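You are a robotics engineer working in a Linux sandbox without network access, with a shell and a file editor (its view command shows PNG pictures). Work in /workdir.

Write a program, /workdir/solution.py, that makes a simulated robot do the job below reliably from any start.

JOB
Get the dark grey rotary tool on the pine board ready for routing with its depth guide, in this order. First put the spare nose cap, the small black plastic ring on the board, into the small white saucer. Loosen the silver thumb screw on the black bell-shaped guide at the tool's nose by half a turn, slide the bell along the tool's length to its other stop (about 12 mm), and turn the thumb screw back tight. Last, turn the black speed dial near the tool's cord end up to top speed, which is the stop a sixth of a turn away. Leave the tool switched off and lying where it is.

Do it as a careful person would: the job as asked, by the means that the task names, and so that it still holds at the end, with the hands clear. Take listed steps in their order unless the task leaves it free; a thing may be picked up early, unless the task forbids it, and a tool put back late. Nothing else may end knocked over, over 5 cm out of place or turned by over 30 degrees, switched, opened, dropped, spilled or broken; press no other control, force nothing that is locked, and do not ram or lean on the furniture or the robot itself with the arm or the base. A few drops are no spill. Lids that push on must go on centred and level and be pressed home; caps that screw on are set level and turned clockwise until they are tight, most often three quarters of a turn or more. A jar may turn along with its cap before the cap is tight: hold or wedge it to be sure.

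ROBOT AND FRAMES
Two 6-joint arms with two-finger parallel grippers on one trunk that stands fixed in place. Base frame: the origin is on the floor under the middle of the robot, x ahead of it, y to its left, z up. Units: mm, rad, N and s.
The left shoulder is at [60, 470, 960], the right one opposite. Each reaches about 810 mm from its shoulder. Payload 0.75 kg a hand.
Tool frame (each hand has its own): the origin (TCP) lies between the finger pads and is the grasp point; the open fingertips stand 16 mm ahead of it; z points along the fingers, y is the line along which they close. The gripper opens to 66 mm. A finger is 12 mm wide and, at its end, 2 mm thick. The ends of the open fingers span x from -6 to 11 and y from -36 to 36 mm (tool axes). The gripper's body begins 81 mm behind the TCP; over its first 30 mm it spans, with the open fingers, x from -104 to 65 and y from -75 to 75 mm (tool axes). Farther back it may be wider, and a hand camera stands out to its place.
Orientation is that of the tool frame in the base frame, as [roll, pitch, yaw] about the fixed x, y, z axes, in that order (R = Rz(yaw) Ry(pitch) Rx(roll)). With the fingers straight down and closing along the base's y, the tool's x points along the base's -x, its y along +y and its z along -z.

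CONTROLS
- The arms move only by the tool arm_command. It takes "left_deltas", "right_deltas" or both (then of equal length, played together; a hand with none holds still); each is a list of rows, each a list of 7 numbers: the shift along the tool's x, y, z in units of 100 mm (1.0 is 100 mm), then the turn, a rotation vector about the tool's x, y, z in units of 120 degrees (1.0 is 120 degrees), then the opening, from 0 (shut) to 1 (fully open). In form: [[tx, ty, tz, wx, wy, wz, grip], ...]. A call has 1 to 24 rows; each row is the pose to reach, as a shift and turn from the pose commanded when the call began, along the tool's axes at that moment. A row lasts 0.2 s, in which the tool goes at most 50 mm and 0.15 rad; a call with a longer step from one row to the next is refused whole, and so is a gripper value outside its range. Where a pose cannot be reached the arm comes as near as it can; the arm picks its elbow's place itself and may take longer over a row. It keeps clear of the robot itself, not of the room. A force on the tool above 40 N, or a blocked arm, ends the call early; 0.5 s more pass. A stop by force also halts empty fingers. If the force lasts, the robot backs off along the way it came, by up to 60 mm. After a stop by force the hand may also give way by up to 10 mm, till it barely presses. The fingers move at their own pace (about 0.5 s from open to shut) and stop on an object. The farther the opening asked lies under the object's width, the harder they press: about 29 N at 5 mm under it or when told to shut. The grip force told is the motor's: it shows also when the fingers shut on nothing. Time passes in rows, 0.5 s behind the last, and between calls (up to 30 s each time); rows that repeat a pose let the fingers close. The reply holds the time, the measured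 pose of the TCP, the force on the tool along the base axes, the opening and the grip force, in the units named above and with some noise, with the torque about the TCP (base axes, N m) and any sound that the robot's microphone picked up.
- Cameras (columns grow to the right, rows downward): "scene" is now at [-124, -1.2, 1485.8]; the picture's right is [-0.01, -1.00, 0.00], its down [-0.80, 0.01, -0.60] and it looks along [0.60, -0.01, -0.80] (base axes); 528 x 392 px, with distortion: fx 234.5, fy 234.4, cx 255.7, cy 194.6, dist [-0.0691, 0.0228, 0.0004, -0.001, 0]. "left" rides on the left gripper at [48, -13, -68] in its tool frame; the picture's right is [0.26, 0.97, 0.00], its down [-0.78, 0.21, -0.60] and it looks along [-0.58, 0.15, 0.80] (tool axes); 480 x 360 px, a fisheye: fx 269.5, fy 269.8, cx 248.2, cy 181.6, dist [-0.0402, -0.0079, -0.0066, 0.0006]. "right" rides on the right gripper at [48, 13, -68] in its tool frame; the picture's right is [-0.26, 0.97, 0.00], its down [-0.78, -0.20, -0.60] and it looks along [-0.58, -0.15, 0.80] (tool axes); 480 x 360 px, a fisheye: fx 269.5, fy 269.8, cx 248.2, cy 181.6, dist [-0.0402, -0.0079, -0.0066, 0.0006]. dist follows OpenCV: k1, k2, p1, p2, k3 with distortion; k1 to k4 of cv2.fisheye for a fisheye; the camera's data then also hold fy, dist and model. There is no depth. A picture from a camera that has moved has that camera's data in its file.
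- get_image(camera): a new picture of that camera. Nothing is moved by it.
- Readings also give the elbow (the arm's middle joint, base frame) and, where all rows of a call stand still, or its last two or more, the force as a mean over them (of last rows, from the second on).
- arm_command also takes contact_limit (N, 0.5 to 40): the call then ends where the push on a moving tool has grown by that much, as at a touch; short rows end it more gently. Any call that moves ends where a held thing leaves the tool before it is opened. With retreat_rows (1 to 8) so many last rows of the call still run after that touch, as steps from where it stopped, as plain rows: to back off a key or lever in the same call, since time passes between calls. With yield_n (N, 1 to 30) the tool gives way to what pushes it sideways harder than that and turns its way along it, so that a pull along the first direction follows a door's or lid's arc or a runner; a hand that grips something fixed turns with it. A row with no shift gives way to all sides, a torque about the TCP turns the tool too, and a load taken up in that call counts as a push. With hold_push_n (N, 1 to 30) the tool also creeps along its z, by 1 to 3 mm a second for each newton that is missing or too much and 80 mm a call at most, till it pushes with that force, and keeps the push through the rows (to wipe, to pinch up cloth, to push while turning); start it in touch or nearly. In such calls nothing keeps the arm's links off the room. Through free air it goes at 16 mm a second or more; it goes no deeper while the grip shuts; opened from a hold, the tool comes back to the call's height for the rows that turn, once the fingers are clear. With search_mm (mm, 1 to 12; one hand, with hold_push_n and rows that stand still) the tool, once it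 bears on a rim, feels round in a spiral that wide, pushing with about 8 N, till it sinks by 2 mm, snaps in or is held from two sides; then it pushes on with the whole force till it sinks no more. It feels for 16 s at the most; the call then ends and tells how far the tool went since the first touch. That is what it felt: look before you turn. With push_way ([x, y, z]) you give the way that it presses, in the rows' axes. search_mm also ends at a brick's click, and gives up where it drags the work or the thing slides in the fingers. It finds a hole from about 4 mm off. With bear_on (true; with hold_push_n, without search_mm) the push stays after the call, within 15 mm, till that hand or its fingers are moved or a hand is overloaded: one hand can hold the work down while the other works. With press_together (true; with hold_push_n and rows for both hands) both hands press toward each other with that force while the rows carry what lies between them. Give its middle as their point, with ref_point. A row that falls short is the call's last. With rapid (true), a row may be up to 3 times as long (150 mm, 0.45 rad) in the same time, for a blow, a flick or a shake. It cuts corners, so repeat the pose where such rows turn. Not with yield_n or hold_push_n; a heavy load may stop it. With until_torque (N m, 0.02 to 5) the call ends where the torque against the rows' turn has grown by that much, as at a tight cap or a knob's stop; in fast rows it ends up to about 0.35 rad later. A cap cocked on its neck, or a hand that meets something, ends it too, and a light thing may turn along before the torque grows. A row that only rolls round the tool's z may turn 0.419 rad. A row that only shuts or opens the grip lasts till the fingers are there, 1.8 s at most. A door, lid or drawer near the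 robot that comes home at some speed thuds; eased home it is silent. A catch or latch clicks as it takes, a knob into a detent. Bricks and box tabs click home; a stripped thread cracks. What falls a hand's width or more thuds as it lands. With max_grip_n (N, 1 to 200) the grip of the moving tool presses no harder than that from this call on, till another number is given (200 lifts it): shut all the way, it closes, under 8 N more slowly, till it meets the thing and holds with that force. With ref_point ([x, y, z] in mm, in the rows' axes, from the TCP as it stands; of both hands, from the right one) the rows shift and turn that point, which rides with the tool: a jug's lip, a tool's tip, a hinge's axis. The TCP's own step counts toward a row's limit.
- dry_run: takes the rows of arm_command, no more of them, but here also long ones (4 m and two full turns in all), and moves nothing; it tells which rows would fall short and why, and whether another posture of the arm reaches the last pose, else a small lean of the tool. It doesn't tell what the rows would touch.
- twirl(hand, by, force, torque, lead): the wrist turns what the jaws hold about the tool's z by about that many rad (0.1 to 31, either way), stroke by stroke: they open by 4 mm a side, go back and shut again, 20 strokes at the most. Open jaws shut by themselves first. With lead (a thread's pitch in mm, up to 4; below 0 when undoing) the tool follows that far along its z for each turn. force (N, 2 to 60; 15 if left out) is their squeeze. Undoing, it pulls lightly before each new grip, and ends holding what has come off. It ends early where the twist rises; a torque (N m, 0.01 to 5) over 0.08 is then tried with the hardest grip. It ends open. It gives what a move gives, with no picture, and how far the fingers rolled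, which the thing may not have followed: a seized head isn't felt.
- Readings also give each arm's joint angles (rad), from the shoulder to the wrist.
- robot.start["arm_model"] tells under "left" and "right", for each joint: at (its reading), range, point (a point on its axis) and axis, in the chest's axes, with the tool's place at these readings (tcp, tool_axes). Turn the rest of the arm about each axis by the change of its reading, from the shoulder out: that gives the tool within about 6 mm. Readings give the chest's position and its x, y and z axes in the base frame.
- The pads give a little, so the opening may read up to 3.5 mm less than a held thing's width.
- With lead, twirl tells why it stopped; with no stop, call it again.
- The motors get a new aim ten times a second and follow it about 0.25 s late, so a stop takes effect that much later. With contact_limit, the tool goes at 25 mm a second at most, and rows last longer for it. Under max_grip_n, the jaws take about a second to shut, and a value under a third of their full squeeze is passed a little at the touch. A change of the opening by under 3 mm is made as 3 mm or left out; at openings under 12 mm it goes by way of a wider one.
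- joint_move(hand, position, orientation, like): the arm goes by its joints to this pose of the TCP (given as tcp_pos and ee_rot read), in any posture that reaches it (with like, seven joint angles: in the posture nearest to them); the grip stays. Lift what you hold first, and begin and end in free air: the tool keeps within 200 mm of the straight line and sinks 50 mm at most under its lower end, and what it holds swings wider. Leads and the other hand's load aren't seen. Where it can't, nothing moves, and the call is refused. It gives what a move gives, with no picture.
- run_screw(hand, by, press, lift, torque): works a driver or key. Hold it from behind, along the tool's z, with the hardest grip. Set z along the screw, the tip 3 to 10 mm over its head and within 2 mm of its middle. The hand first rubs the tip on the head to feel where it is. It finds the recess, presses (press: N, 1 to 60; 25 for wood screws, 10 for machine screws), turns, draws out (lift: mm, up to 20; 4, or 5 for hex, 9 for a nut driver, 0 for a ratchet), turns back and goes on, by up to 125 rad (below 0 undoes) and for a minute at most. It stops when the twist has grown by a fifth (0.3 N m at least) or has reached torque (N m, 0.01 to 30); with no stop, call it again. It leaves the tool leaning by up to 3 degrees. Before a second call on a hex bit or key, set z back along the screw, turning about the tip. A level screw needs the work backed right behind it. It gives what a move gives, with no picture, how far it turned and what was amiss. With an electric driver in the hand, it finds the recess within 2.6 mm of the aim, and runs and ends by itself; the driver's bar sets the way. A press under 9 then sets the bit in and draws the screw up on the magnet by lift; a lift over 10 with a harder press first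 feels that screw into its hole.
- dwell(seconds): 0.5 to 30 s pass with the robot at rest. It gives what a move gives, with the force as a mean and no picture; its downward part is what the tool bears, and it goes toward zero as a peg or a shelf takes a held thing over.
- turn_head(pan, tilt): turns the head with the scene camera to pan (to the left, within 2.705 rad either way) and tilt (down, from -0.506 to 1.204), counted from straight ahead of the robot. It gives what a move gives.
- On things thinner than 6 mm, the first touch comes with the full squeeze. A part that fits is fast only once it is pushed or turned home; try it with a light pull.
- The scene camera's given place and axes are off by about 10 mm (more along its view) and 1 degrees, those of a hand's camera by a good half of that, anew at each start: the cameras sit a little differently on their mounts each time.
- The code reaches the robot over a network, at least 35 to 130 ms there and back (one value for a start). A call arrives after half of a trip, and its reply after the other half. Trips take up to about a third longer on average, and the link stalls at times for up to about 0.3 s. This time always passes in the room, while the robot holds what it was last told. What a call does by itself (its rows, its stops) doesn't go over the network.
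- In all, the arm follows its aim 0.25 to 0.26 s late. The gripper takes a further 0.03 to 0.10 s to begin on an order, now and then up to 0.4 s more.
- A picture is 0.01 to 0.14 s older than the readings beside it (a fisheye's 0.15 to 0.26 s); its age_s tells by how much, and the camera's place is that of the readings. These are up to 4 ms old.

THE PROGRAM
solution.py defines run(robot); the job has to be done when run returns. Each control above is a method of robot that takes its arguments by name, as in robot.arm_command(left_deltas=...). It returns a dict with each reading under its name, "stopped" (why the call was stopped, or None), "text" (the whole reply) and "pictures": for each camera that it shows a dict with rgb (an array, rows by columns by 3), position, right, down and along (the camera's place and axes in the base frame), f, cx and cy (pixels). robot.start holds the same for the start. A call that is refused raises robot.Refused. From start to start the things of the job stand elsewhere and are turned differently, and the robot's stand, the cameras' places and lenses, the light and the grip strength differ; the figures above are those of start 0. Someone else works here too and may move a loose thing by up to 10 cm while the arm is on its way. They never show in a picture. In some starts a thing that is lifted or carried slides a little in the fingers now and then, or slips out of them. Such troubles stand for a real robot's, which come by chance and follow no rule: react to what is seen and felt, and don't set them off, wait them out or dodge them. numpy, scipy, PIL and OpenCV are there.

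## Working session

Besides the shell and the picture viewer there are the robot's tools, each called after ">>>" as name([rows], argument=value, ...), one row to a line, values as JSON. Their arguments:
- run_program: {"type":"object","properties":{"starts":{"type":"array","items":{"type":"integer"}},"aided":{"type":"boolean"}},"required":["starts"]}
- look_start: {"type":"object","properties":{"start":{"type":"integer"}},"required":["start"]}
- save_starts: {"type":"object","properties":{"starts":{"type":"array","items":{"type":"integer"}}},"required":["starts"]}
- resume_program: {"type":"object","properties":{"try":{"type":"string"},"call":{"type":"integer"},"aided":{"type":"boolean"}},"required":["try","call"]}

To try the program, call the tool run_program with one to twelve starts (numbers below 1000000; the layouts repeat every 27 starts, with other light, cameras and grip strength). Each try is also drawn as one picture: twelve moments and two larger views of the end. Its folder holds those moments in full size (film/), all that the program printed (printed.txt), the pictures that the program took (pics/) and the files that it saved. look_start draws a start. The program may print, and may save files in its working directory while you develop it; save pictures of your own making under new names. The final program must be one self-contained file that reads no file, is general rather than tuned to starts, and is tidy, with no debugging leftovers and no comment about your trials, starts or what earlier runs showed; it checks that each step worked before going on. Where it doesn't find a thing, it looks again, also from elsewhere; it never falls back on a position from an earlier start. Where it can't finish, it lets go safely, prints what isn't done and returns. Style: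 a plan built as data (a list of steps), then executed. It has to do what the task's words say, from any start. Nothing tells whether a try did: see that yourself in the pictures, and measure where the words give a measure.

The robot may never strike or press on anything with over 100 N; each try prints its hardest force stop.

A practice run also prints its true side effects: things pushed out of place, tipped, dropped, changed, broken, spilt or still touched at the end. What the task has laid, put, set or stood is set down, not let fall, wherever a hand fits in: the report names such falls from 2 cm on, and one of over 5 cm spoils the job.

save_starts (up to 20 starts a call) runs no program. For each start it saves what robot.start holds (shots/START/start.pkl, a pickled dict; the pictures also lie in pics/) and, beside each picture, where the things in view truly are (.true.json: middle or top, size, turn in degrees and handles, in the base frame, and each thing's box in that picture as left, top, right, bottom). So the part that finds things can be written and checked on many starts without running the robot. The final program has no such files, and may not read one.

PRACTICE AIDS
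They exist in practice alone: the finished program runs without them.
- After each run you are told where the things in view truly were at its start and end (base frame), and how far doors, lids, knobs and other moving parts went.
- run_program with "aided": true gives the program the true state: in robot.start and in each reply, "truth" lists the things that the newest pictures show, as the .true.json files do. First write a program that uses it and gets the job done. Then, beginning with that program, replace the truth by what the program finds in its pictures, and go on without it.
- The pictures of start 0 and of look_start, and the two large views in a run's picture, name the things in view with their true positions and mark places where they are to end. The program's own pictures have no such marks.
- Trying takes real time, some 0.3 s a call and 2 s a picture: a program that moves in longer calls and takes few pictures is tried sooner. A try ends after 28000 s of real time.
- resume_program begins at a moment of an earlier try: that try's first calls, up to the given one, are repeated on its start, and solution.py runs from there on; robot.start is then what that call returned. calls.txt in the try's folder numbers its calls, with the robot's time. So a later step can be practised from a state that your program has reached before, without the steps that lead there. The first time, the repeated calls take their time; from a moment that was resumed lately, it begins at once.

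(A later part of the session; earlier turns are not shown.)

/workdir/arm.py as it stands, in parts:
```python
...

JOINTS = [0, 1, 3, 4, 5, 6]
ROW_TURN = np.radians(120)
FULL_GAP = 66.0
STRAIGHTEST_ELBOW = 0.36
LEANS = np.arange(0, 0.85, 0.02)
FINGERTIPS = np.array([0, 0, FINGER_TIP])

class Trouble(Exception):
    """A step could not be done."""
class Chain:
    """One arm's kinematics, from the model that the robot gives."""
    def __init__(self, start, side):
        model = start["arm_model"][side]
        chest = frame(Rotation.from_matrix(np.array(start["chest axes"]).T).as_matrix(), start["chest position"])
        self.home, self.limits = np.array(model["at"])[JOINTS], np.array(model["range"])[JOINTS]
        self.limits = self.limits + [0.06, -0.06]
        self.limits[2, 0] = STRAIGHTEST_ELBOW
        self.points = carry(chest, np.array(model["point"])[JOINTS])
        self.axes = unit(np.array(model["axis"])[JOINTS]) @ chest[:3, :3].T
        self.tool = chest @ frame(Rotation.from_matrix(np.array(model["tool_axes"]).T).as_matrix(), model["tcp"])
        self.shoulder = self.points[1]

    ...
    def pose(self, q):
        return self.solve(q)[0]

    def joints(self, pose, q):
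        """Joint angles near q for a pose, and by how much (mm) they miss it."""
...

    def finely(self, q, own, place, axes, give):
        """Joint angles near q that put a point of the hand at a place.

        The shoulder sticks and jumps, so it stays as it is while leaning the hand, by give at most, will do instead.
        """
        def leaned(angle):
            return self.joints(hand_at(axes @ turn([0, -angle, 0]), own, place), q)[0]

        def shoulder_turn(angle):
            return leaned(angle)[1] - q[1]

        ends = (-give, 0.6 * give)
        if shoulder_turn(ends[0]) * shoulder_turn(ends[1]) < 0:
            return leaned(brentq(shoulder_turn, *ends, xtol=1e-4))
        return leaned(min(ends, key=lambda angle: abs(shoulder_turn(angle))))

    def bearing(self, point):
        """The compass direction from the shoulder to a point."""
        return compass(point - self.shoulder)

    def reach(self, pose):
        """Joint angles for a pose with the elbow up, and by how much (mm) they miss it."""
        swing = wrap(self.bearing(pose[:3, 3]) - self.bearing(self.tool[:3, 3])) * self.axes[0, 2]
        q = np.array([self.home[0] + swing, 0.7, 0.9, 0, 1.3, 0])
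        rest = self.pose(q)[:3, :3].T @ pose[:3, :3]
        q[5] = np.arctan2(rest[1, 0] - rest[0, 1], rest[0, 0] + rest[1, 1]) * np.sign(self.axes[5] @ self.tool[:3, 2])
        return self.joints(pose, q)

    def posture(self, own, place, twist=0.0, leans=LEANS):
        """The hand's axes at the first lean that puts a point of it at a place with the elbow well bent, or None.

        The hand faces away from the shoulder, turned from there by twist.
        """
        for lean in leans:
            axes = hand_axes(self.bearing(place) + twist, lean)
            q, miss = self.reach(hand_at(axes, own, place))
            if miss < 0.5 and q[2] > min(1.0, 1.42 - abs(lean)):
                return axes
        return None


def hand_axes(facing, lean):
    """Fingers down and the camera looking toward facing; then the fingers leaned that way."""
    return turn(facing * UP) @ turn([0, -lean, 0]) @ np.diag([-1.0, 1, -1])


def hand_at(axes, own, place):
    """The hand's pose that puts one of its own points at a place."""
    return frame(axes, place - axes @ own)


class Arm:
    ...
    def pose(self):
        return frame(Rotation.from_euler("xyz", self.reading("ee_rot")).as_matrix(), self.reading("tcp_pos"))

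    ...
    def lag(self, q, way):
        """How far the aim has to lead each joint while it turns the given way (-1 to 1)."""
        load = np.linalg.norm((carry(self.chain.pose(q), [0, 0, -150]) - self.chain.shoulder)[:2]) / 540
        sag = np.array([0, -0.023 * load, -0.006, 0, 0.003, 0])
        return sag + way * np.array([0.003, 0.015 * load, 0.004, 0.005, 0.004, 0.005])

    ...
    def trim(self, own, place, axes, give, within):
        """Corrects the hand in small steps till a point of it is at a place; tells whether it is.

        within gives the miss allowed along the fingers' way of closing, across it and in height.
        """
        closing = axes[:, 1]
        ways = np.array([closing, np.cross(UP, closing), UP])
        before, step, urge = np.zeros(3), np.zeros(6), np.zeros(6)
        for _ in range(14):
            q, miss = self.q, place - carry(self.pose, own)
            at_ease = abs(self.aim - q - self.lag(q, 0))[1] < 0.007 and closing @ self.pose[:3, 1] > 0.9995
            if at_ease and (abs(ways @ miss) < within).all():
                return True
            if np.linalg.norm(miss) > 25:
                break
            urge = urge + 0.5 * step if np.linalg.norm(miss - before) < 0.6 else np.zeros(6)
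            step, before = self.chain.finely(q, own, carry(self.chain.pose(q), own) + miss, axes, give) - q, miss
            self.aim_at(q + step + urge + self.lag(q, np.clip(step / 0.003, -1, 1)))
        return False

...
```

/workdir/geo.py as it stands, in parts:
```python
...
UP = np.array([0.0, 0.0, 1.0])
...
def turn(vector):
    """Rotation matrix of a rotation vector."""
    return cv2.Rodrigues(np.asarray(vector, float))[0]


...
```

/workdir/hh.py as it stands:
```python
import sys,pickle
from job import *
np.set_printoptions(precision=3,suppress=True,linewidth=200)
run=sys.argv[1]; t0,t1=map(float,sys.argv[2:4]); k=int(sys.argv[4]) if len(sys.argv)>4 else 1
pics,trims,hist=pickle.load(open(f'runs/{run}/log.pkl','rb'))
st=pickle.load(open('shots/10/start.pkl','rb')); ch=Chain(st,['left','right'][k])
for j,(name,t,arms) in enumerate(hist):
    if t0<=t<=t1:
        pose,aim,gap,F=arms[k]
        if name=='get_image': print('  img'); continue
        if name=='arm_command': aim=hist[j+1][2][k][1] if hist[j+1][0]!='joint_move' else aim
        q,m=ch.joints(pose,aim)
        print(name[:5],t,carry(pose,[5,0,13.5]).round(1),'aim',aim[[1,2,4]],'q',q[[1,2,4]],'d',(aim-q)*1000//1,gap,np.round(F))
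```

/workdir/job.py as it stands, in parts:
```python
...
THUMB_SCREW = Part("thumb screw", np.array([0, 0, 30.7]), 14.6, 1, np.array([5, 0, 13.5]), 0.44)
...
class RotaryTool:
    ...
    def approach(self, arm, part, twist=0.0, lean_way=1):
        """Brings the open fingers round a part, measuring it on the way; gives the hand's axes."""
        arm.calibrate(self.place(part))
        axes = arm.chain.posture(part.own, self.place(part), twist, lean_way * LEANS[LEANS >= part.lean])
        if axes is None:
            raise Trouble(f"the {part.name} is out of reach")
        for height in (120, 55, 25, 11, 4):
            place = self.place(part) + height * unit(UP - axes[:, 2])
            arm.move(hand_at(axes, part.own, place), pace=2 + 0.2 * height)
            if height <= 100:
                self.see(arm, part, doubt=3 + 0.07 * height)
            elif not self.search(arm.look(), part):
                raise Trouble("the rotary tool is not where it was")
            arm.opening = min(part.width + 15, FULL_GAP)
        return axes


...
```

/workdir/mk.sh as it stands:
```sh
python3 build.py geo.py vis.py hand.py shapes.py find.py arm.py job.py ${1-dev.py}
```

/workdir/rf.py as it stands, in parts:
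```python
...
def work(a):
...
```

```bash
cd /workdir && python3 hh.py 028_start64 150 195 | cut -c1-200 | head -60; for r in runs/028_start6[1-5] runs/027_start4[05]; do echo $r; grep -E 'trim|held' $r/printed.txt | cut -c1-110 | sed -n 3,9p; done
```

```text
arm_c 150.2 [501.4  85.9 841.5] aim [1.077 0.579 0.884] q [1.102 0.586 0.885] d [ -2. -26.  -7.  -1.  -2.  -5.] 13.6 [ -7. -11.  -0.]
  img
arm_c 155.5 [505.9  82.8 836. ] aim [1.076 0.595 0.864] q [1.103 0.602 0.861] d [ -3. -27.  -8.   2.   2.   1.] 13.2 [19. 19.  3.]
  img
arm_c 157.0 [505.4  82.  835.7] aim [1.076 0.595 0.864] q [1.102 0.604 0.866] d [ -1. -26.  -9.  -2.  -3.   3.] 29.2 [-15. -14.  -2.]
  img
arm_c 162.3 [507.3  84.4 839.3] aim [1.075 0.598 0.868] q [1.11  0.593 0.865] d [  3. -35.   5.   0.   3.   5.] 29.2 [16. 26.  1.]
  img
joint 163.5 [502.8  87.1 850. ] aim [1.086 0.552 0.902] q [1.104 0.556 0.905] d [ -3. -19.  -4.  -3.  -4.  -3.] 29.2 [-15. -24.   1.]
joint 164.4 [504.3  86.8 849. ] aim [1.081 0.571 0.884] q [1.107 0.555 0.902] d [  0. -26.  15.  -6. -18.   5.] 29.2 [2. 2. 3.]
joint 165.3 [502.1  87.5 843.2] aim [1.083 0.567 0.888] q [1.11  0.568 0.891] d [ -2. -27.  -1.  -1.  -3.  -7.] 29.2 [ 8. 15.  1.]
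joint 166.1 [503.   86.5 843.3] aim [1.084 0.56  0.895] q [1.108 0.572 0.889] d [ -3. -24. -13.  -1.   6. -10.] 29.2 [ 8. 13.  0.]
arm_c 167.9 [503.7  86.4 848.2] aim [1.084 0.56  0.895] q [1.109 0.552 0.907] d [ -3. -26.   7.  -6. -12.   3.] 13.2 [ 4. 12.  3.]
  img
arm_c 169.5 [503.8  86.  848.6] aim [1.084 0.56  0.895] q [1.109 0.552 0.91 ] d [ -3. -25.   8.  -4. -15.   1.] 29.2 [-14. -22.  -0.]
  img
joint 170.8 [504.8  87.4 844.9] aim [1.082 0.575 0.873] q [1.107 0.573 0.879] d [ -2. -26.   1. -14.  -6.  11.] 29.2 [ 8. 12.  2.]
joint 171.6 [504.9  87.1 843.4] aim [1.084 0.57  0.875] q [1.112 0.567 0.883] d [ -1. -28.   3. -13.  -9.   9.] 29.2 [ 9. 14.  2.]
arm_c 173.5 [504.7  87.1 842.8] aim [1.084 0.57  0.875] q [1.112 0.57  0.881] d [ -2. -28.   0.  -7.  -7.   5.] 13.2 [1. 1. 1.]
  img
arm_c 178.9 [506.3  83.8 837.1] aim [1.085 0.576 0.877] q [1.112 0.578 0.876] d [ -3. -28.  -3.   3.   0.   0.] 13.2 [14. 14.  1.]
  img
arm_c 180.4 [506.2  83.7 837. ] aim [1.085 0.576 0.877] q [1.11  0.583 0.873] d [ -3. -26.  -8.  -2.   3.   4.] 29.2 [11. 12. -0.]
  img
arm_c 185.7 [508.   83.9 839.9] aim [1.084 0.579 0.882] q [1.118 0.571 0.882] d [  3. -35.   7.  -4.   0.  10.] 29.2 [17. 24.  1.]
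  img
joint 187.2 [503.2  86.7 846.8] aim [1.093 0.537 0.909] q [1.115 0.542 0.913] d [ -5. -23.  -6.   2.  -5.  -4.] 29.2 [-14. -22.  -0.]
joint 188.1 [504.   86.8 848.1] aim [1.089 0.553 0.896] q [1.116 0.536 0.915] d [ -2. -28.  17. -15. -20.  13.] 29.2 [ 6. 12.  3.]
joint 188.9 [504.   86.7 847.8] aim [1.09  0.551 0.897] q [1.116 0.538 0.914] d [ -1. -26.  13. -14. -17.  11.] 29.2 [1. 1. 3.]
joint 189.8 [504.9  86.9 839.7] aim [1.091 0.56  0.888] q [1.116 0.569 0.879] d [ -2. -26. -10.   4.   9.  -1.] 29.2 [15. 25.  3.]
joint 190.7 [503.1  86.2 844.4] aim [1.092 0.538 0.908] q [1.117 0.545 0.912] d [ -4. -26.  -7.   1.  -4.  -4.] 29.2 [-12. -20.  -1.]
arm_c 192.3 [506.   86.7 850.2] aim [1.092 0.538 0.908] q [1.114 0.536 0.911] d [  0. -22.   1.   1.  -3.  -1.] 0.0 [10. 17.  5.]
  img
arm_c 193.9 [504.4  86.9 849.6] aim [1.092 0.538 0.908] q [1.111 0.542 0.911] d [ -1. -20.  -4.  -5.  -3.  -1.] 16.0 [ -7. -10.   1.]
  img
runs/028_start61
  trim True 1 elbow 0.85 lean 55 z [ 1.2 -1.5] [-0.3 -0.3 -1.5]
> held True gap 13.8 miss [ 1.7  0.1 -0.6] ang -26 t 144.7 | screw 0.3 510 77 838 bell 0.0 dial 120.0 yaw -180
> held True gap 13.8 miss [ 1.9  1.2 -0.9] ang 26 t 149.8 | screw 48.8 511 78 838 bell 0.0 dial 120.0 yaw -180
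  trim True 1 elbow 0.87 lean 55 z [0.8 0.1] [-0.2 -0.2  0.1]
> held True gap 13.2 miss [1.3 0.1 0.4] ang -26 t 159.5 | screw 51.0 510 77 838 bell 0.0 dial 120.0 yaw -180.0
> held True gap 13.2 miss [2.  0.9 0. ] ang 26 t 164.7 | screw 106.6 511 77 839 bell 0.1 dial 120.0 yaw -179.0
  trim True 1 elbow 0.87 lean 55 z [-0.2  1.1] [ 0.2 -0.2  1.1]
runs/028_start62
  trim True 2 elbow 1.02 lean 27 z [-11.   -3.6  -1.2] [ 0.2  0.1 -1.2]
> held True gap 13.7 miss [1.8 0.3 1.7] ang -26 t 143.2 | screw 0.1 510 -23 838 bell 0.0 dial 120.0 yaw -180.0
> held True gap 13.7 miss [1.1 1.1 1.6] ang 26 t 148.1 | screw 47.6 512 -24 838 bell 0.0 dial 120.0 yaw -179.0
  trim True 2 elbow 1.04 lean 27 z [-11.6  -2.4   0.5] [ 0.7 -0.   0.5]
> held True gap 13.4 miss [1.3 0.1 0.9] ang -26 t 158.4 | screw 49.7 511 -25 838 bell 0.0 dial 120.0 yaw -179.
> held True gap 13.3 miss [1.  0.5 0.8] ang 26 t 163.2 | screw 103.5 512 -24 839 bell 0.0 dial 120.0 yaw -179.
  trim True 2 elbow 1.04 lean 27 z [-10.7  -2.9  -0.1] [ 0.3 -0.2 -0.1]
runs/028_start63
  trim True 1 elbow 0.90 lean 36 z [-2.4  0.6] [ 0.2 -1.   0.6]
> held True gap 13.7 miss [0.8 0.1 1.1] ang -26 t 139.8 | screw 0.2 509 27 838 bell 0.0 dial 120.0 yaw -180.0
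> held True gap 13.4 miss [0.2 0.5 0.9] ang 26 t 144.8 | screw 44.6 509 27 841 bell 0.0 dial 120.0 yaw 180.0
  trim True 1 elbow 0.90 lean 36 z [-0.7 -0.8] [ 0.6 -0.4 -0.8]
> held True gap 13.7 miss [ 0.2 -0.1  1.3] ang -26 t 153.4 | screw 45.0 508 27 838 bell 0.0 dial 120.0 yaw 180
> held True gap 13.7 miss [0.1 0.1 1. ] ang 26 t 158.1 | screw 98.1 508 26 840 bell 0.7 dial 120.0 yaw 180.0
  trim True 1 elbow 0.90 lean 35 z [-3.8  0.7] [ 0.5 -0.8  0.7]
runs/028_start64
  trim True 6 elbow 0.58 lean 40 z [ 3.2 -7.2 -7.1  2.2 -1.6 -3.3  1.3] [-0.9 -0.8  1.3]
> held True gap 13.6 miss [1.6 0.2 1.7] ang -26 t 150.2 | screw 0.0 509 77 838 bell -0.0 dial 120.0 yaw 180.0
> held True gap 13.2 miss [0.7 1.1 1.8] ang 26 t 155.5 | screw 42.0 511 78 838 bell -0.0 dial 120.0 yaw -179.0
  trim True 4 elbow 0.57 lean 41 z [ 3.9 -6.8 -5.8  0.  -0.1] [ 0.1 -0.1 -0.1]
> held False gap 13.2 miss [ 1.7  0.2 -4.9] ang -26 t 167.9 | screw 27.0 511 77 838 bell 0.0 dial 120.0 yaw -1
  trim True 2 elbow 0.57 lean 41 z [-5.3 -1.5 -0.1] [-0.7 -0.6 -0.1]
> held True gap 13.2 miss [ 0.6 -0.3  0.4] ang -26 t 173.5 | screw 27.1 511 77 838 bell -0.0 dial 120.0 yaw -1
runs/028_start65
  trim True 2 elbow 0.85 lean 38 z [ 3.   2.4 -0.3] [ 0.9 -0.3 -0.3]
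> held True gap 13.7 miss [-0.2 -1.  -1.3] ang -26 t 140.5 | screw -0.0 510 27 838 bell 0.0 dial 120.0 yaw -18
> held True gap 13.7 miss [ 0.7 -1.3 -1.3] ang 26 t 145.6 | screw 49.3 510 26 838 bell 0.0 dial 120.0 yaw -180
  trim True 1 elbow 0.86 lean 37 z [2.4 1.2] [ 0.4 -1.6  1.2]
> held True gap 13.4 miss [ 1.5 -0.   0.7] ang -26 t 155.2 | screw 49.3 510 26 838 bell 0.0 dial 120.0 yaw -18
> held True gap 13.4 miss [1.1 0.9 0.4] ang 26 t 160.2 | screw 105.2 511 26 840 bell -0.0 dial 120.0 yaw -179.
  trim True 1 elbow 0.86 lean 38 z [3.  1.3] [ 0.7 -1.2  1.3]
runs/027_start40
  trim True 1 elbow 1.07 lean 31 z [-4.  -0.4] [ 0.3 -0.  -0.4]
> held True gap 13.7 miss [ 0.4 -0.5 -0.2] ang -26 t 141.4 | screw 0.8 510 -23 838 bell -0.0 dial 120.0 yaw 18
> held True gap 13.7 miss [ 0.5 -0.3 -0.1] ang 26 t 146.6 | screw 53.1 510 -23 838 bell 0.0 dial 120.0 yaw 180
  trim True 1 elbow 1.08 lean 31 z [-5.6  0. ] [-0.6 -0.7  0. ]
> held True gap 13.2 miss [ 0.6 -0.4  1.6] ang -26 t 156.5 | screw 53.2 509 -24 838 bell 0.0 dial 120.0 yaw 18
> held True gap 13.2 miss [ 0.6 -0.1  1.5] ang 26 t 161.4 | screw 104.4 509 -24 839 bell 0.2 dial 120.0 yaw 18
  trim True 1 elbow 1.08 lean 31 z [-4.8 -1.2] [-0.2 -0.1 -1.2]
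runs/027_start45
  trim True 1 elbow 1.00 lean 30 z [3.2 0.3] [-0.8 -1.7  0.3]
> held True gap 13.7 miss [3.2 0.7 0.2] ang -26 t 149.3 | screw 0.8 508 -25 838 bell 0.0 dial 120.0 yaw 179.0
> held True gap 13.7 miss [ 1.3  2.5 -0.2] ang 26 t 154.3 | screw 54.2 513 -22 839 bell 0.0 dial 120.0 yaw -17
  trim True 2 elbow 1.02 lean 32 z [0.9 1.7 0.5] [-0.2 -1.5  0.5]
> held True gap 13.3 miss [ 1.   0.  -0.1] ang -26 t 165.9 | screw 53.8 509 -23 838 bell 0.0 dial 120.0 yaw 17
> held True gap 13.3 miss [ 0.2  0.2 -0.1] ang 26 t 171.0 | screw 104.5 513 -23 840 bell 0.0 dial 120.0 yaw -1
  trim True 1 elbow 1.01 lean 30 z [4.  0.7] [ 0.7 -0.7  0.7]
```

```bash
cd /workdir && cat > t_lean.py <<'E'
import pickle
from job import *
np.set_printoptions(precision=3,suppress=True,linewidth=200)
st=pickle.load(open('shots/10/start.pkl','rb')); ch=Chain(st,'right')
own=THUMB_SCREW.own
for place in ([503,87,843],[513,87,843],[560,35,843],[505,35,843],[505,-15,843]):
    place=np.array(place,float)
    print(place)
    for tw in (-0.45,0,0.45):
        row=[]
        for lean in np.radians(np.arange(20,70,5)):
            q,m=ch.reach(hand_at(hand_axes(ch.bearing(place)+tw,lean),own,place))
            row.append('%.3f/%.2f'%(q[1],q[2]) if m<0.5 else '    --    ')
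        print('  tw %5.2f'%tw,' '.join(row))
print('           ',' '.join('%-10d'%l for l in range(20,70,5)))
E
python3 t_lean.py
```

```text
[503.  87. 843.]
  tw -0.45     --         --         --         --     1.118/0.55 1.043/0.74 1.002/0.87 0.979/0.96 0.971/1.03 0.974/1.09
  tw  0.00     --         --         --     1.099/0.55 1.002/0.78 0.946/0.93 0.911/1.05 0.891/1.14 0.884/1.21 0.888/1.27
  tw  0.45     --         --         --         --     1.118/0.55 1.043/0.74 1.002/0.87 0.979/0.96 0.971/1.03 0.974/1.09
[513.  87. 843.]
  tw -0.45     --         --         --         --         --     1.085/0.65 1.035/0.80 1.008/0.90 0.996/0.98 0.997/1.04
  tw  0.00     --         --         --         --     1.041/0.70 0.977/0.87 0.937/0.99 0.915/1.09 0.905/1.17 0.908/1.23
  tw  0.45     --         --         --         --         --     1.085/0.65 1.035/0.80 1.008/0.90 0.996/0.98 0.997/1.04
[560.  35. 843.]
  tw -0.45     --         --         --         --     1.109/0.56 1.037/0.75 0.997/0.88 0.975/0.97 0.967/1.04 0.970/1.10
  tw  0.00     --         --         --     1.090/0.57 0.996/0.79 0.941/0.94 0.907/1.05 0.888/1.15 0.881/1.22 0.885/1.27
  tw  0.45     --         --         --         --     1.109/0.56 1.037/0.75 0.997/0.88 0.975/0.97 0.967/1.04 0.970/1.10
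[505.  35. 843.]
  tw -0.45     --     1.137/0.41 1.007/0.70 0.937/0.87 0.891/0.99 0.861/1.10 0.843/1.18 0.836/1.25 0.838/1.30 0.850/1.35
  tw  0.00     --     1.036/0.61 0.936/0.84 0.871/0.99 0.825/1.12 0.794/1.23 0.775/1.32 0.766/1.39 0.768/1.45 0.779/1.50
  tw  0.45     --     1.137/0.41 1.007/0.70 0.937/0.87 0.891/0.99 0.861/1.10 0.843/1.18 0.836/1.25 0.838/1.30 0.850/1.35
[505. -15. 843.]
  tw -0.45 0.949/0.76 0.875/0.92 0.821/1.06 0.781/1.17 0.753/1.26 0.735/1.34 0.727/1.41 0.727/1.47 0.736/1.51 0.753/1.55
  tw  0.00 0.907/0.84 0.831/1.01 0.774/1.15 0.731/1.26 0.700/1.36 0.679/1.45 0.668/1.53 0.666/1.59 0.674/1.64 0.690/1.68
  tw  0.45 0.950/0.76 0.875/0.92 0.821/1.06 0.781/1.17 0.753/1.26 0.735/1.34 0.727/1.41 0.727/1.47 0.736/1.51 0.753/1.55
            20         25         30         35         40         45         50         55         60         65        
```

```bash
cd /workdir && cp arm.py arm_v28.py && cp job.py job_v28.py && python3 - <<'E'
s=open('arm.py').read()
old=s[s.index("    def finely(self"):s.index("    def bearing(self")]
new='''    def finely(self, q, own, place, axes, give):
        """Joint angles near q that put a point of the hand at a place.

        The shoulder sticks and jumps, so it stays as it is while leaning the hand, by give at most, will do instead.
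        The hand leans enough to keep the elbow bent, for a straight arm cannot be steered finely.
        """
        def leaned(angle):
            return self.joints(hand_at(axes @ turn([0, -angle, 0]), own, place), q)

        def root(joint, value, least, most):
            """The lean in a range that brings a joint nearest to a value."""
            def excess(angle):
                return leaned(angle)[0][joint] - value

            first, last = excess(least), excess(most)
            if first * last < 0:
                return brentq(excess, least, most, xtol=1e-4)
            return least if abs(first) < abs(last) else most

        least = root(ELBOW, BENT_ELBOW, -give, 0.6 * give)
        found, miss = leaned(root(SHOULDER, q[SHOULDER], least, 0.6 * give))
        if miss > 1 or abs(found - q).max() > 0.7:
            raise Trouble("the hand is at the edge of its reach")
        return found

'''
s=s.replace(old,new)
s=s.replace('''STRAIGHTEST_ELBOW = 0.36
''','''STRAIGHTEST_ELBOW, BENT_ELBOW = 0.36, 0.7
''')
s=s.replace('''JOINTS = [0, 1, 3, 4, 5, 6]
''','''JOINTS = [0, 1, 3, 4, 5, 6]
SHOULDER, ELBOW = 1, 2
''')
s=s.replace("self.limits[2, 0] = STRAIGHTEST_ELBOW","self.limits[ELBOW, 0] = STRAIGHTEST_ELBOW")
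s=s.replace("self.shoulder = self.points[1]","self.shoulder = self.points[SHOULDER]")
s=s.replace("at_ease = abs(self.aim - q - self.lag(q, 0))[1] < 0.007","at_ease = abs(self.aim - q - self.lag(q, 0))[SHOULDER] < 0.007")
s=s.replace('''def posture(self, own, place, twist=0.0, leans=LEANS):''','''def posture(self, own, place, twist=0.0, leans=LEANS, least_bend=0.0):''')
s=s.replace("if miss < 0.5 and q[2] > min(1.0, 1.42 - abs(lean)):","if miss < 0.5 and q[ELBOW] > np.clip(1.42 - abs(lean), least_bend, 1.0):")
open('arm.py','w').write(s)
s=open('job.py').read()
s=s.replace('''        axes = arm.chain.posture(part.own, self.place(part), twist, lean_way * LEANS[LEANS >= part.lean])
''','''        leans = lean_way * np.arange(part.lean, 1.05, 0.02)
        axes = arm.chain.posture(part.own, self.place(part), twist, leans, least_bend=BENT_ELBOW + 0.15)
''')
open('job.py','w').write(s)
E
cat > t_fin.py <<'E'
import pickle,time
from job import *
np.set_printoptions(precision=3,suppress=True,linewidth=200)
st=pickle.load(open('shots/10/start.pkl','rb')); ch=Chain(st,'right')
own=THUMB_SCREW.own
for place in ([503,87,843],[513,87,843],[530,95,843],[545,105,843],[560,35,843],[505,35,843],[505,-15,843]):
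    place=np.array(place,float)
    ax=ch.posture(own,place,-0.45,np.arange(0.44,1.05,0.02),0.85)
    if ax is None: print(place,'none'); continue
    q=ch.reach(hand_at(ax,own,place))[0]
    for ds in (-0.03,0,0.03,0.08):
        qq=q.copy(); qq[1]+=ds; out=[]; t=time.time()
        for a in np.linspace(0,0.9,7):
            try: qq=ch.finely(qq,own,place,turn(a*UP)@ax,0.3)
            except Trouble as e: out.append('TROUBLE'); break
            out.append('%.3f/%.2f/%2.0f'%(qq[1],qq[2],np.degrees(np.arccos(-ch.pose(qq)[2,2]))))
        print(place,'%2.0f'%np.degrees(np.arccos(-ax[2,2])),'%5.2f'%ds,' '.join(out),'%.2fs'%(time.time()-t))
E
python3 t_fin.py
```

```text
[503.  87. 843.] 50 -0.03 0.970/1.04/61 TROUBLE 0.05s
[503.  87. 843.] 50  0.00 0.999/0.87/50 0.999/0.81/44 0.999/0.79/41 0.999/0.78/40 0.999/0.79/41 0.999/0.81/44 0.999/0.87/50 0.20s
[503.  87. 843.] 50  0.03 1.029/0.78/46 1.029/0.73/41 1.029/0.71/39 1.029/0.71/38 1.029/0.71/39 1.029/0.73/41 1.029/0.78/46 0.19s
[503.  87. 843.] 50  0.08 1.056/0.70/44 1.042/0.70/40 1.035/0.70/39 1.033/0.70/38 1.033/0.71/39 1.033/0.72/41 1.033/0.77/46 0.18s
[513.  87. 843.] 53 -0.03 0.995/1.02/63 TROUBLE 0.05s
[513.  87. 843.] 53  0.00 1.018/0.86/53 1.018/0.79/45 1.018/0.76/42 1.018/0.76/42 1.018/0.76/42 1.018/0.79/45 1.018/0.86/53 0.18s
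[513.  87. 843.] 53  0.03 1.048/0.76/48 1.048/0.71/43 1.043/0.70/41 1.041/0.70/40 1.041/0.71/41 1.041/0.73/43 1.041/0.78/49 0.17s
[513.  87. 843.] 53  0.08 1.068/0.70/46 1.051/0.70/43 1.043/0.70/41 1.041/0.70/40 1.041/0.71/41 1.041/0.73/43 1.041/0.78/49 0.16s
[530.  95. 843.] none
[545. 105. 843.] none
[560.  35. 843.] 49 -0.03 0.971/0.99/57 0.971/0.89/46 0.971/0.86/43 0.971/0.85/42 0.971/0.86/43 0.971/0.89/46 0.971/0.99/57 0.21s
[560.  35. 843.] 49  0.00 1.001/0.86/49 1.001/0.80/43 1.001/0.78/40 1.001/0.78/40 1.001/0.78/40 1.001/0.80/43 1.001/0.86/49 0.21s
[560.  35. 843.] 49  0.03 1.031/0.77/46 1.031/0.72/41 1.031/0.71/38 1.031/0.70/38 1.031/0.71/38 1.031/0.72/41 1.031/0.77/46 0.20s
[560.  35. 843.] 49  0.08 1.055/0.70/43 1.041/0.70/40 1.034/0.70/38 1.032/0.70/38 1.032/0.71/38 1.032/0.72/41 1.032/0.76/45 0.18s
[505.  35. 843.] 36 -0.03 0.901/0.96/39 0.901/0.93/35 0.901/0.92/33 0.901/0.92/32 0.901/0.92/33 0.901/0.93/35 0.901/0.96/39 0.19s
[505.  35. 843.] 36  0.00 0.931/0.88/36 0.931/0.86/32 0.931/0.85/31 0.931/0.85/30 0.931/0.85/31 0.931/0.86/32 0.931/0.88/36 0.18s
[505.  35. 843.] 36  0.03 0.961/0.80/33 0.961/0.79/30 0.961/0.78/29 0.961/0.78/28 0.961/0.78/29 0.962/0.79/30 0.961/0.80/33 0.17s
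[505.  35. 843.] 36  0.08 1.006/0.70/30 1.000/0.70/28 0.997/0.70/27 0.996/0.70/27 0.996/0.70/27 0.996/0.71/28 0.996/0.72/31 0.16s
[505. -15. 843.] 26 -0.03 0.829/1.04/29 0.829/1.02/27 0.829/1.02/26 0.829/1.01/25 0.829/1.02/26 0.829/1.02/27 0.829/1.04/29 0.18s
[505. -15. 843.] 26  0.00 0.859/0.96/26 0.859/0.95/24 0.859/0.95/23 0.859/0.95/23 0.859/0.95/23 0.859/0.95/24 0.859/0.96/26 0.17s
[505. -15. 843.] 26  0.03 0.889/0.89/24 0.889/0.89/22 0.889/0.88/21 0.889/0.88/21 0.889/0.88/21 0.889/0.89/22 0.889/0.89/24 0.17s
[505. -15. 843.] 26  0.08 0.939/0.78/21 0.939/0.78/19 0.939/0.77/19 0.939/0.77/18 0.939/0.77/19 0.939/0.78/19 0.939/0.78/21 0.17s
```

```bash
cd /workdir && cat > t_fin2.py <<'E'
import pickle,time
from job import *
np.set_printoptions(precision=3,suppress=True,linewidth=200)
st=pickle.load(open('shots/10/start.pkl','rb')); ch=Chain(st,'right')
own=THUMB_SCREW.own
place=np.array([503,87,843.])
ax=ch.posture(own,place,-0.45,np.arange(0.44,1.05,0.02),0.85)
q=ch.reach(hand_at(ax,own,place))[0]; q[1]-=0.03
q=ch.finely(q,own,place,ax,0.3); print(q)
for a in np.linspace(-0.3,0.18,13):
    print('%.2f'%a,*ch.joints(hand_at(turn(0.15*UP)@ax@turn([0,-a,0]),own,place),q))
print(ch.limits.T)
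E
python3 t_fin2.py
```

```text
[ 1.044  0.97   1.044 -1.306  0.531  1.586]
-0.30 [ 0.954  1.162  0.36  -0.211  1.136  0.39 ] 22.145584609434962
-0.26 [ 0.958  1.153  0.444 -0.25   0.971  0.439] 0.0010550305761273082
-0.22 [ 0.962  1.089  0.588 -0.292  0.859  0.485] 0.006176605942950204
-0.18 [ 0.966  1.046  0.69  -0.339  0.769  0.534] 0.0004463982525511726
-0.14 [ 0.97   1.015  0.771 -0.394  0.691  0.59 ] 3.3764702116130146e-05
-0.10 [ 0.974  0.99   0.84  -0.46   0.62   0.656] 0.0009242833409293426
-0.06 [ 0.978  0.97   0.9   -0.539  0.555  0.735] 0.0002362338481624659
-0.02 [ 0.982  0.954  0.953 -0.635  0.498  0.831] 2.4181972153323328e-05
0.02 [ 0.986  0.942  1.    -0.751  0.448  0.947] 0.00028202949894983755
0.06 [ 0.99   0.933  1.043 -0.89   0.407  1.086] 2.386891936239543e-05
0.10 [ 0.993  0.926  1.08  -1.052  0.376  1.248] 0.0026969485936870234
0.14 [ 0.996  0.923  1.114 -1.234  0.357  1.429] 8.248315492449808e-05
0.18 [ 1.     0.921  1.144 -1.425  0.351  1.619] 0.0001263836482270188
[[-2.994 -1.755  0.36  -2.994 -1.773 -2.994]
 [ 2.994  1.162  3.047  2.994  2.139  2.994]]
```

```bash
cd /workdir && python3 - <<'E'
s=open('arm.py').read()
s=s.replace('''        least = root(ELBOW, BENT_ELBOW, -give, 0.6 * give)
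        found, miss = leaned(root(SHOULDER, q[SHOULDER], least, 0.6 * give))
        if miss > 1 or abs(found - q).max() > 0.7:
''','''        most = min(0.6 * give, MOST_LEAN - np.arccos(-axes[2, 2]))
        least = root(ELBOW, BENT_ELBOW, -give, most)
        found, miss = leaned(root(SHOULDER, q[SHOULDER], least, most))
        if miss > 1:
''')
s=s.replace('''LEANS = np.arange(0, 0.85, 0.02)
''','''MOST_LEAN = 0.96
LEANS = np.arange(0, 0.85, 0.02)
# Leans of the hand and the bends that the elbow has to have at them, for plain work and for fine work.
PLAIN_BENDS = ([0.42, 0.84], [1.0, 0.58])
FINE_BENDS = ([0.42, 0.57, 0.9, MOST_LEAN], [1.0, 0.85, 0.85, BENT_ELBOW])
''')
s=s.replace("leans=LEANS, least_bend=0.0):","leans=LEANS, bends=PLAIN_BENDS):")
s=s.replace("q[ELBOW] > np.clip(1.42 - abs(lean), least_bend, 1.0):","q[ELBOW] > np.interp(abs(lean), *bends):")
open('arm.py','w').write(s)
s=open('job.py').read()
s=s.replace('''        leans = lean_way * np.arange(part.lean, 1.05, 0.02)
        axes = arm.chain.posture(part.own, self.place(part), twist, leans, least_bend=BENT_ELBOW + 0.15)
''','''        leans = lean_way * np.linspace(part.lean, MOST_LEAN, 30)
        axes = arm.chain.posture(part.own, self.place(part), twist, leans, FINE_BENDS)
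''')
open('job.py','w').write(s)
E
sed -i 's/np.arange(0.44,1.05,0.02),0.85/np.linspace(0.44,MOST_LEAN,30),FINE_BENDS/' t_fin.py && python3 t_fin.py; grep -n "def brentq\|brentq" geo.py
```

```text
[503.  87. 843.] 50 -0.03 0.979/0.96/55 0.979/0.87/46 0.979/0.84/43 0.979/0.84/42 0.979/0.84/43 0.979/0.87/46 0.979/0.96/55 0.18s
[503.  87. 843.] 50  0.00 1.002/0.86/50 1.002/0.80/43 1.002/0.78/41 1.002/0.78/40 1.002/0.78/41 1.002/0.80/43 1.002/0.86/50 0.18s
[503.  87. 843.] 50  0.03 1.032/0.77/46 1.032/0.72/41 1.033/0.71/39 1.033/0.70/38 1.033/0.71/39 1.033/0.72/41 1.033/0.77/46 0.18s
[503.  87. 843.] 50  0.08 1.056/0.70/44 1.042/0.70/40 1.035/0.70/39 1.033/0.70/38 1.033/0.71/39 1.033/0.72/41 1.033/0.77/46 0.17s
[513.  87. 843.] 52 -0.03 1.008/0.90/55 1.008/0.82/46 1.008/0.79/43 1.008/0.78/42 1.008/0.79/43 1.008/0.82/46 1.008/0.90/55 0.17s
[513.  87. 843.] 52  0.00 1.022/0.84/52 1.022/0.78/45 1.022/0.75/42 1.022/0.75/41 1.022/0.75/42 1.022/0.78/45 1.022/0.84/52 0.18s
[513.  87. 843.] 52  0.03 1.052/0.75/48 1.051/0.70/43 1.043/0.70/41 1.041/0.70/40 1.041/0.71/41 1.041/0.73/43 1.041/0.78/49 0.17s
[513.  87. 843.] 52  0.08 1.068/0.70/46 1.051/0.70/43 1.043/0.70/41 1.041/0.70/40 1.041/0.71/41 1.041/0.73/43 1.041/0.78/49 0.16s
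[530.  95. 843.] 55 -0.03 1.099/0.72/55 1.080/0.70/49 1.068/0.70/47 1.065/0.70/46 1.065/0.71/47 1.065/0.74/50 1.099/0.72/55 0.15s
[530.  95. 843.] 55  0.00 1.099/0.72/55 1.080/0.70/49 1.068/0.70/47 1.065/0.70/46 1.065/0.71/47 1.065/0.74/50 1.099/0.72/55 0.14s
[530.  95. 843.] 55  0.03 1.105/0.70/54 1.080/0.70/49 1.068/0.70/47 1.065/0.70/46 1.065/0.71/47 1.065/0.74/50 1.099/0.72/55 0.15s
[530.  95. 843.] 55  0.08 1.105/0.70/54 1.080/0.70/49 1.068/0.70/47 1.065/0.70/46 1.065/0.71/47 1.065/0.74/50 1.099/0.72/55 0.15s
[545. 105. 843.] none
[560.  35. 843.] 50 -0.03 0.975/0.97/55 0.975/0.88/46 0.975/0.85/43 0.975/0.84/42 0.975/0.85/43 0.975/0.88/46 0.975/0.97/55 0.18s
[560.  35. 843.] 50  0.00 0.997/0.87/50 0.997/0.81/43 0.997/0.79/41 0.997/0.78/40 0.997/0.79/41 0.997/0.81/43 0.997/0.87/50 0.18s
[560.  35. 843.] 50  0.03 1.027/0.78/46 1.027/0.73/41 1.027/0.72/39 1.027/0.71/38 1.027/0.72/39 1.027/0.73/41 1.027/0.78/46 0.17s
[560.  35. 843.] 50  0.08 1.055/0.70/43 1.041/0.70/40 1.034/0.70/38 1.032/0.70/38 1.032/0.71/38 1.032/0.72/41 1.032/0.76/45 0.16s
[505.  35. 843.] 34 -0.03 0.913/0.93/37 0.913/0.90/34 0.913/0.89/32 0.913/0.89/32 0.913/0.89/32 0.913/0.90/34 0.913/0.93/37 0.18s
[505.  35. 843.] 34  0.00 0.943/0.85/34 0.943/0.83/31 0.943/0.82/30 0.943/0.82/30 0.943/0.82/30 0.943/0.83/31 0.943/0.85/34 0.17s
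[505.  35. 843.] 34  0.03 0.973/0.78/32 0.973/0.76/30 0.973/0.75/28 0.973/0.75/28 0.973/0.75/28 0.973/0.76/30 0.973/0.78/32 0.18s
[505.  35. 843.] 34  0.08 1.006/0.70/30 1.000/0.70/28 0.997/0.70/27 0.996/0.70/27 0.996/0.70/27 0.996/0.71/28 0.996/0.72/31 0.16s
[505. -15. 843.] 27 -0.03 0.819/1.06/30 0.819/1.05/28 0.819/1.04/26 0.819/1.04/26 0.819/1.04/26 0.819/1.05/28 0.819/1.06/30 0.18s
[505. -15. 843.] 27  0.00 0.849/0.99/27 0.849/0.98/25 0.849/0.97/24 0.849/0.97/24 0.849/0.97/24 0.849/0.98/25 0.849/0.99/27 0.17s
[505. -15. 843.] 27  0.03 0.879/0.92/25 0.879/0.91/23 0.879/0.90/22 0.879/0.90/22 0.879/0.90/22 0.879/0.91/23 0.879/0.92/25 0.17s
[505. -15. 843.] 27  0.08 0.929/0.80/21 0.929/0.80/20 0.929/0.80/19 0.929/0.79/19 0.929/0.80/19 0.929/0.80/20 0.929/0.80/21 0.17s
12:from scipy.optimize import brentq
```

```bash
cd /workdir && sh mk.sh && python3 -c "import ast;ast.parse(open('solution.py').read())" && awk 'length>120' arm.py job.py | wc -l
```

```text
0
```

>>> run_program(starts=[64,10,34,37,44,71,88,91], aided=true)

```text
start 64: the program ran to its end; ended at 418 s after 246 calls; force stops 0; side effects: none; picture: runs/029_start64/film.png
truly, at the start (base frame, mm): nose cap middle [565.0, -26.0, 786.0], turned 90.0 degrees; oil saucer middle [424.0, 107.0, 794.0], turned 174.0 degrees; depth guide thumb screw middle [510.0, 77.0, 838.0], turned to 0.0 degrees (shut 0.0, open 180.0); depth guide bell middle [510.0, 61.0, 812.0], slid to -0.0 (shut 0.0, open 12.0); rotary tool speed dial middle [510.0, 223.0, 835.0], turned to 120.0 degrees (shut 0.0, open 180.0); collet wrench middle [460.0, -37.0, 780.0], turned 99.0 degrees; disc grinding stone middle [528.0, -34.0, 785.0], turned -74.0 degrees; depth guide middle [510.0, 79.0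, 808.0], turned -180.0 degrees; rotary tool power switch middle [510.0, 189.0, 834.0], slid to 0.0 (shut 0.0, open 13.0); rotary tool middle [510.0, 186.0, 805.0], turned -180.0 degrees; pine board middle [487.0, 133.0, 769.0], turned 104.0 degrees
truly, at the end (base frame, mm): nose cap middle [430.0, 112.0, 794.0], turned 115.0 degrees; oil saucer middle [426.0, 107.0, 794.0], turned 170.0 degrees; depth guide bell middle [522.0, 46.0, 812.0], slid to 12.0 (shut 0.0, open 12.0); rotary tool speed dial middle [507.0, 220.0, 836.0], turned to 180.0 degrees (shut 0.0, open 180.0); rotary tool middle [510.0, 183.0, 806.0], turned -175.0 degrees; shaft lock button middle [517.0, 104.0, 825.0], slid to -0.0 (shut 0.0, open 3.0); pine board middle [487.0, 133.0, 769.0], turned 104.0 degrees; depth guide middle [519.0, 77.0, 808.0], turned -175.0 degrees
truly, parts that move: depth guide thumb screw turns from 0 (shut) to 180 (open) degrees: 0 at the start, 0 to 180 on the way, 0 at the end; depth guide bell slides from 0 (shut) to 12 (open) mm: -0 at the start, -0 to 12 on the way, 12 at the end; rotary tool speed dial turns from 0 (shut) to 180 (open) degrees: 120 at the start, 119.8 to 180 on the way, 180 at the end; rotary tool power switch slides from 0 (shut) to 13 (open) mm: 0 at the start, 0 to 0 on the way, -0 at the end; shaft lock button slides from 0 (shut) to 3 (open) mm: -0 at the start, -0 to -0 on the way, -0 at the end; collet nut turns from 0 (shut) to 180 (open) degrees: 0 at the start, 0 to 0 on the way, 0 at the end; rotary tool spindle turns from 0 (shut) to 360 (open) degrees: 0 at the start, 0 to 0 on the way, -0 at the end
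................................................................................................................................................................................................................................................................................................................................................................................................................................................................................................................................................................................................................................................................................................................................................................................................................................................................................................................................................................................................................................................................................................................................................................................................................................................................................................................................................................................................................................................................................................................................................................................................................................................................................................................................................................................................................................................................................................................................................................................................................................................................................................................................................................................................................................................................................................................................................................................................................................................................................................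...................................................................................................

start 10: the program ran to its end; ended at 403 s after 245 calls; force stops 0; side effects: none; picture: runs/029_start10/film.png
truly, at the start (base frame, mm): nose cap middle [565.0, -26.0, 786.0], turned 90.0 degrees; oil saucer middle [424.0, 107.0, 794.0], turned 174.0 degrees; depth guide thumb screw middle [510.0, 77.0, 838.0], turned to 0.0 degrees (shut 0.0, open 180.0); depth guide bell middle [510.0, 60.0, 812.0], slid to -0.0 (shut 0.0, open 12.0); rotary tool speed dial middle [510.0, 223.0, 835.0], turned to 120.0 degrees (shut 0.0, open 180.0); rotary tool power switch middle [510.0, 189.0, 834.0], slid to 0.0 (shut 0.0, open 13.0); rotary tool middle [510.0, 186.0, 805.0], turned -180.0 degrees; collet wrench middle [460.0, -37.0, 780.0], turned 99.0 degrees; shaft lock button middle [510.0, 106.0, 825.0], slid to -0.0 (shut 0.0, open 3.0); spiral cutting bit middle [509.0, -8.0, 780.0], turned 163.0 degrees; disc grinding stone middle [528.0, -34.0, 785.0], turned -74.0 degrees; pine board middle [487.0, 133.0, 769.0], turned 104.0 degrees; depth guide middle [510.0, 79.0, 808.0], turned -180.0 degrees; polishing compound block middle [740.0, 350.0, 771.0], turned 96.0 degrees; sanding block middle [740.0, 490.0, 775.0], turned 170.0 degrees
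truly, at the end (base frame, mm): nose cap middle [428.0, 110.0, 794.0], turned 129.0 degrees; oil saucer middle [426.0, 106.0, 794.0], turned 176.0 degrees; depth guide bell middle [518.0, 47.0, 812.0], slid to 12.0 (shut 0.0, open 12.0); rotary tool speed dial middle [505.0, 221.0, 836.0], turned to 180.0 degrees (shut 0.0, open 180.0); rotary tool power switch middle [508.0, 187.0, 835.0], slid to -0.0 (shut 0.0, open 13.0); rotary tool middle [508.0, 184.0, 806.0], turned -176.0 degrees; shaft lock button middle [514.0, 105.0, 825.0], slid to -0.0 (shut 0.0, open 3.0); pine board middle [487.0, 132.0, 769.0], turned 104.0 degrees; depth guide middle [516.0, 78.0, 808.0], turned -176.0 degrees
truly, parts that move: depth guide thumb screw turns from 0 (shut) to 180 (open) degrees: 0 at the start, 0 to 180 on the way, 0.1 at the end; depth guide bell slides from 0 (shut) to 12 (open) mm: -0 at the start, -0 to 12 on the way, 12 at the end; rotary tool speed dial turns from 0 (shut) to 180 (open) degrees: 120 at the start, 119.9 to 180 on the way, 180 at the end; rotary tool power switch slides from 0 (shut) to 13 (open) mm: 0 at the start, 0 to 0 on the way, -0 at the end; shaft lock button slides from 0 (shut) to 3 (open) mm: -0 at the start, -0 to -0 on the way, -0 at the end; collet nut turns from 0 (shut) to 180 (open) degrees: 0 at the start, 0 to 0 on the way, 0 at the end; rotary tool spindle turns from 0 (shut) to 360 (open) degrees: 0 at the start, 0 to 0 on the way, -0 at the end
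................................................................................................................................................................................................................................................................................................................................................................................................................................................................................................................................................................................................................................................................................................................................................................................................................................................................................................................................................................................................................................................................................................................................................................................................................................................................................................................................................................................................................................................................................................................................................................................................................................................................................................................................................................................................................................................................................................................................................................................................................................................................................................................................................................................................................................................................................................................................................................................................................................................................................................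...................................................................................................

start 34: the program ran to its end; ended at 410 s after 192 calls; force stops 0; side effects: none; picture: runs/029_start34/film.png
truly, at the start (base frame, mm): nose cap middle [565.0, -26.0, 786.0], turned 90.0 degrees; oil saucer middle [444.0, 16.0, 794.0], turned -2.0 degrees; depth guide bell middle [510.0, 60.0, 812.0], slid to -0.0 (shut 0.0, open 12.0); rotary tool speed dial middle [510.0, 223.0, 835.0], turned to 120.0 degrees (shut 0.0, open 180.0); rotary tool power switch middle [510.0, 189.0, 834.0], slid to 0.0 (shut 0.0, open 13.0); rotary tool middle [510.0, 186.0, 805.0], turned -180.0 degrees; depth guide middle [510.0, 79.0, 808.0], turned -180.0 degrees; pine board middle [487.0, 133.0, 769.0], turned 104.0 degrees; collet wrench middle [460.0, -37.0, 780.0], turned 99.0 degrees; spiral cutting bit middle [509.0, -8.0, 780.0], turned 163.0 degrees; disc grinding stone middle [528.0, -34.0, 785.0], turned -74.0 degrees
truly, at the end (base frame, mm): nose cap middle [448.0, 18.0, 794.0], turned 116.0 degrees; oil saucer middle [444.0, 16.0, 794.0], turned -2.0 degrees; depth guide bell middle [509.0, 60.0, 812.0], slid to 0.0 (shut 0.0, open 12.0); rotary tool speed dial middle [503.0, 223.0, 836.0], turned to 120.0 degrees (shut 0.0, open 180.0); rotary tool power switch middle [504.0, 189.0, 835.0], slid to 0.0 (shut 0.0, open 13.0); rotary tool middle [504.0, 186.0, 806.0], turned -178.0 degrees; shaft lock button middle [507.0, 106.0, 826.0], slid to -0.0 (shut 0.0, open 3.0); pine board middle [487.0, 132.0, 769.0], turned 104.0 degrees; depth guide middle [508.0, 79.0, 809.0], turned -178.0 degrees
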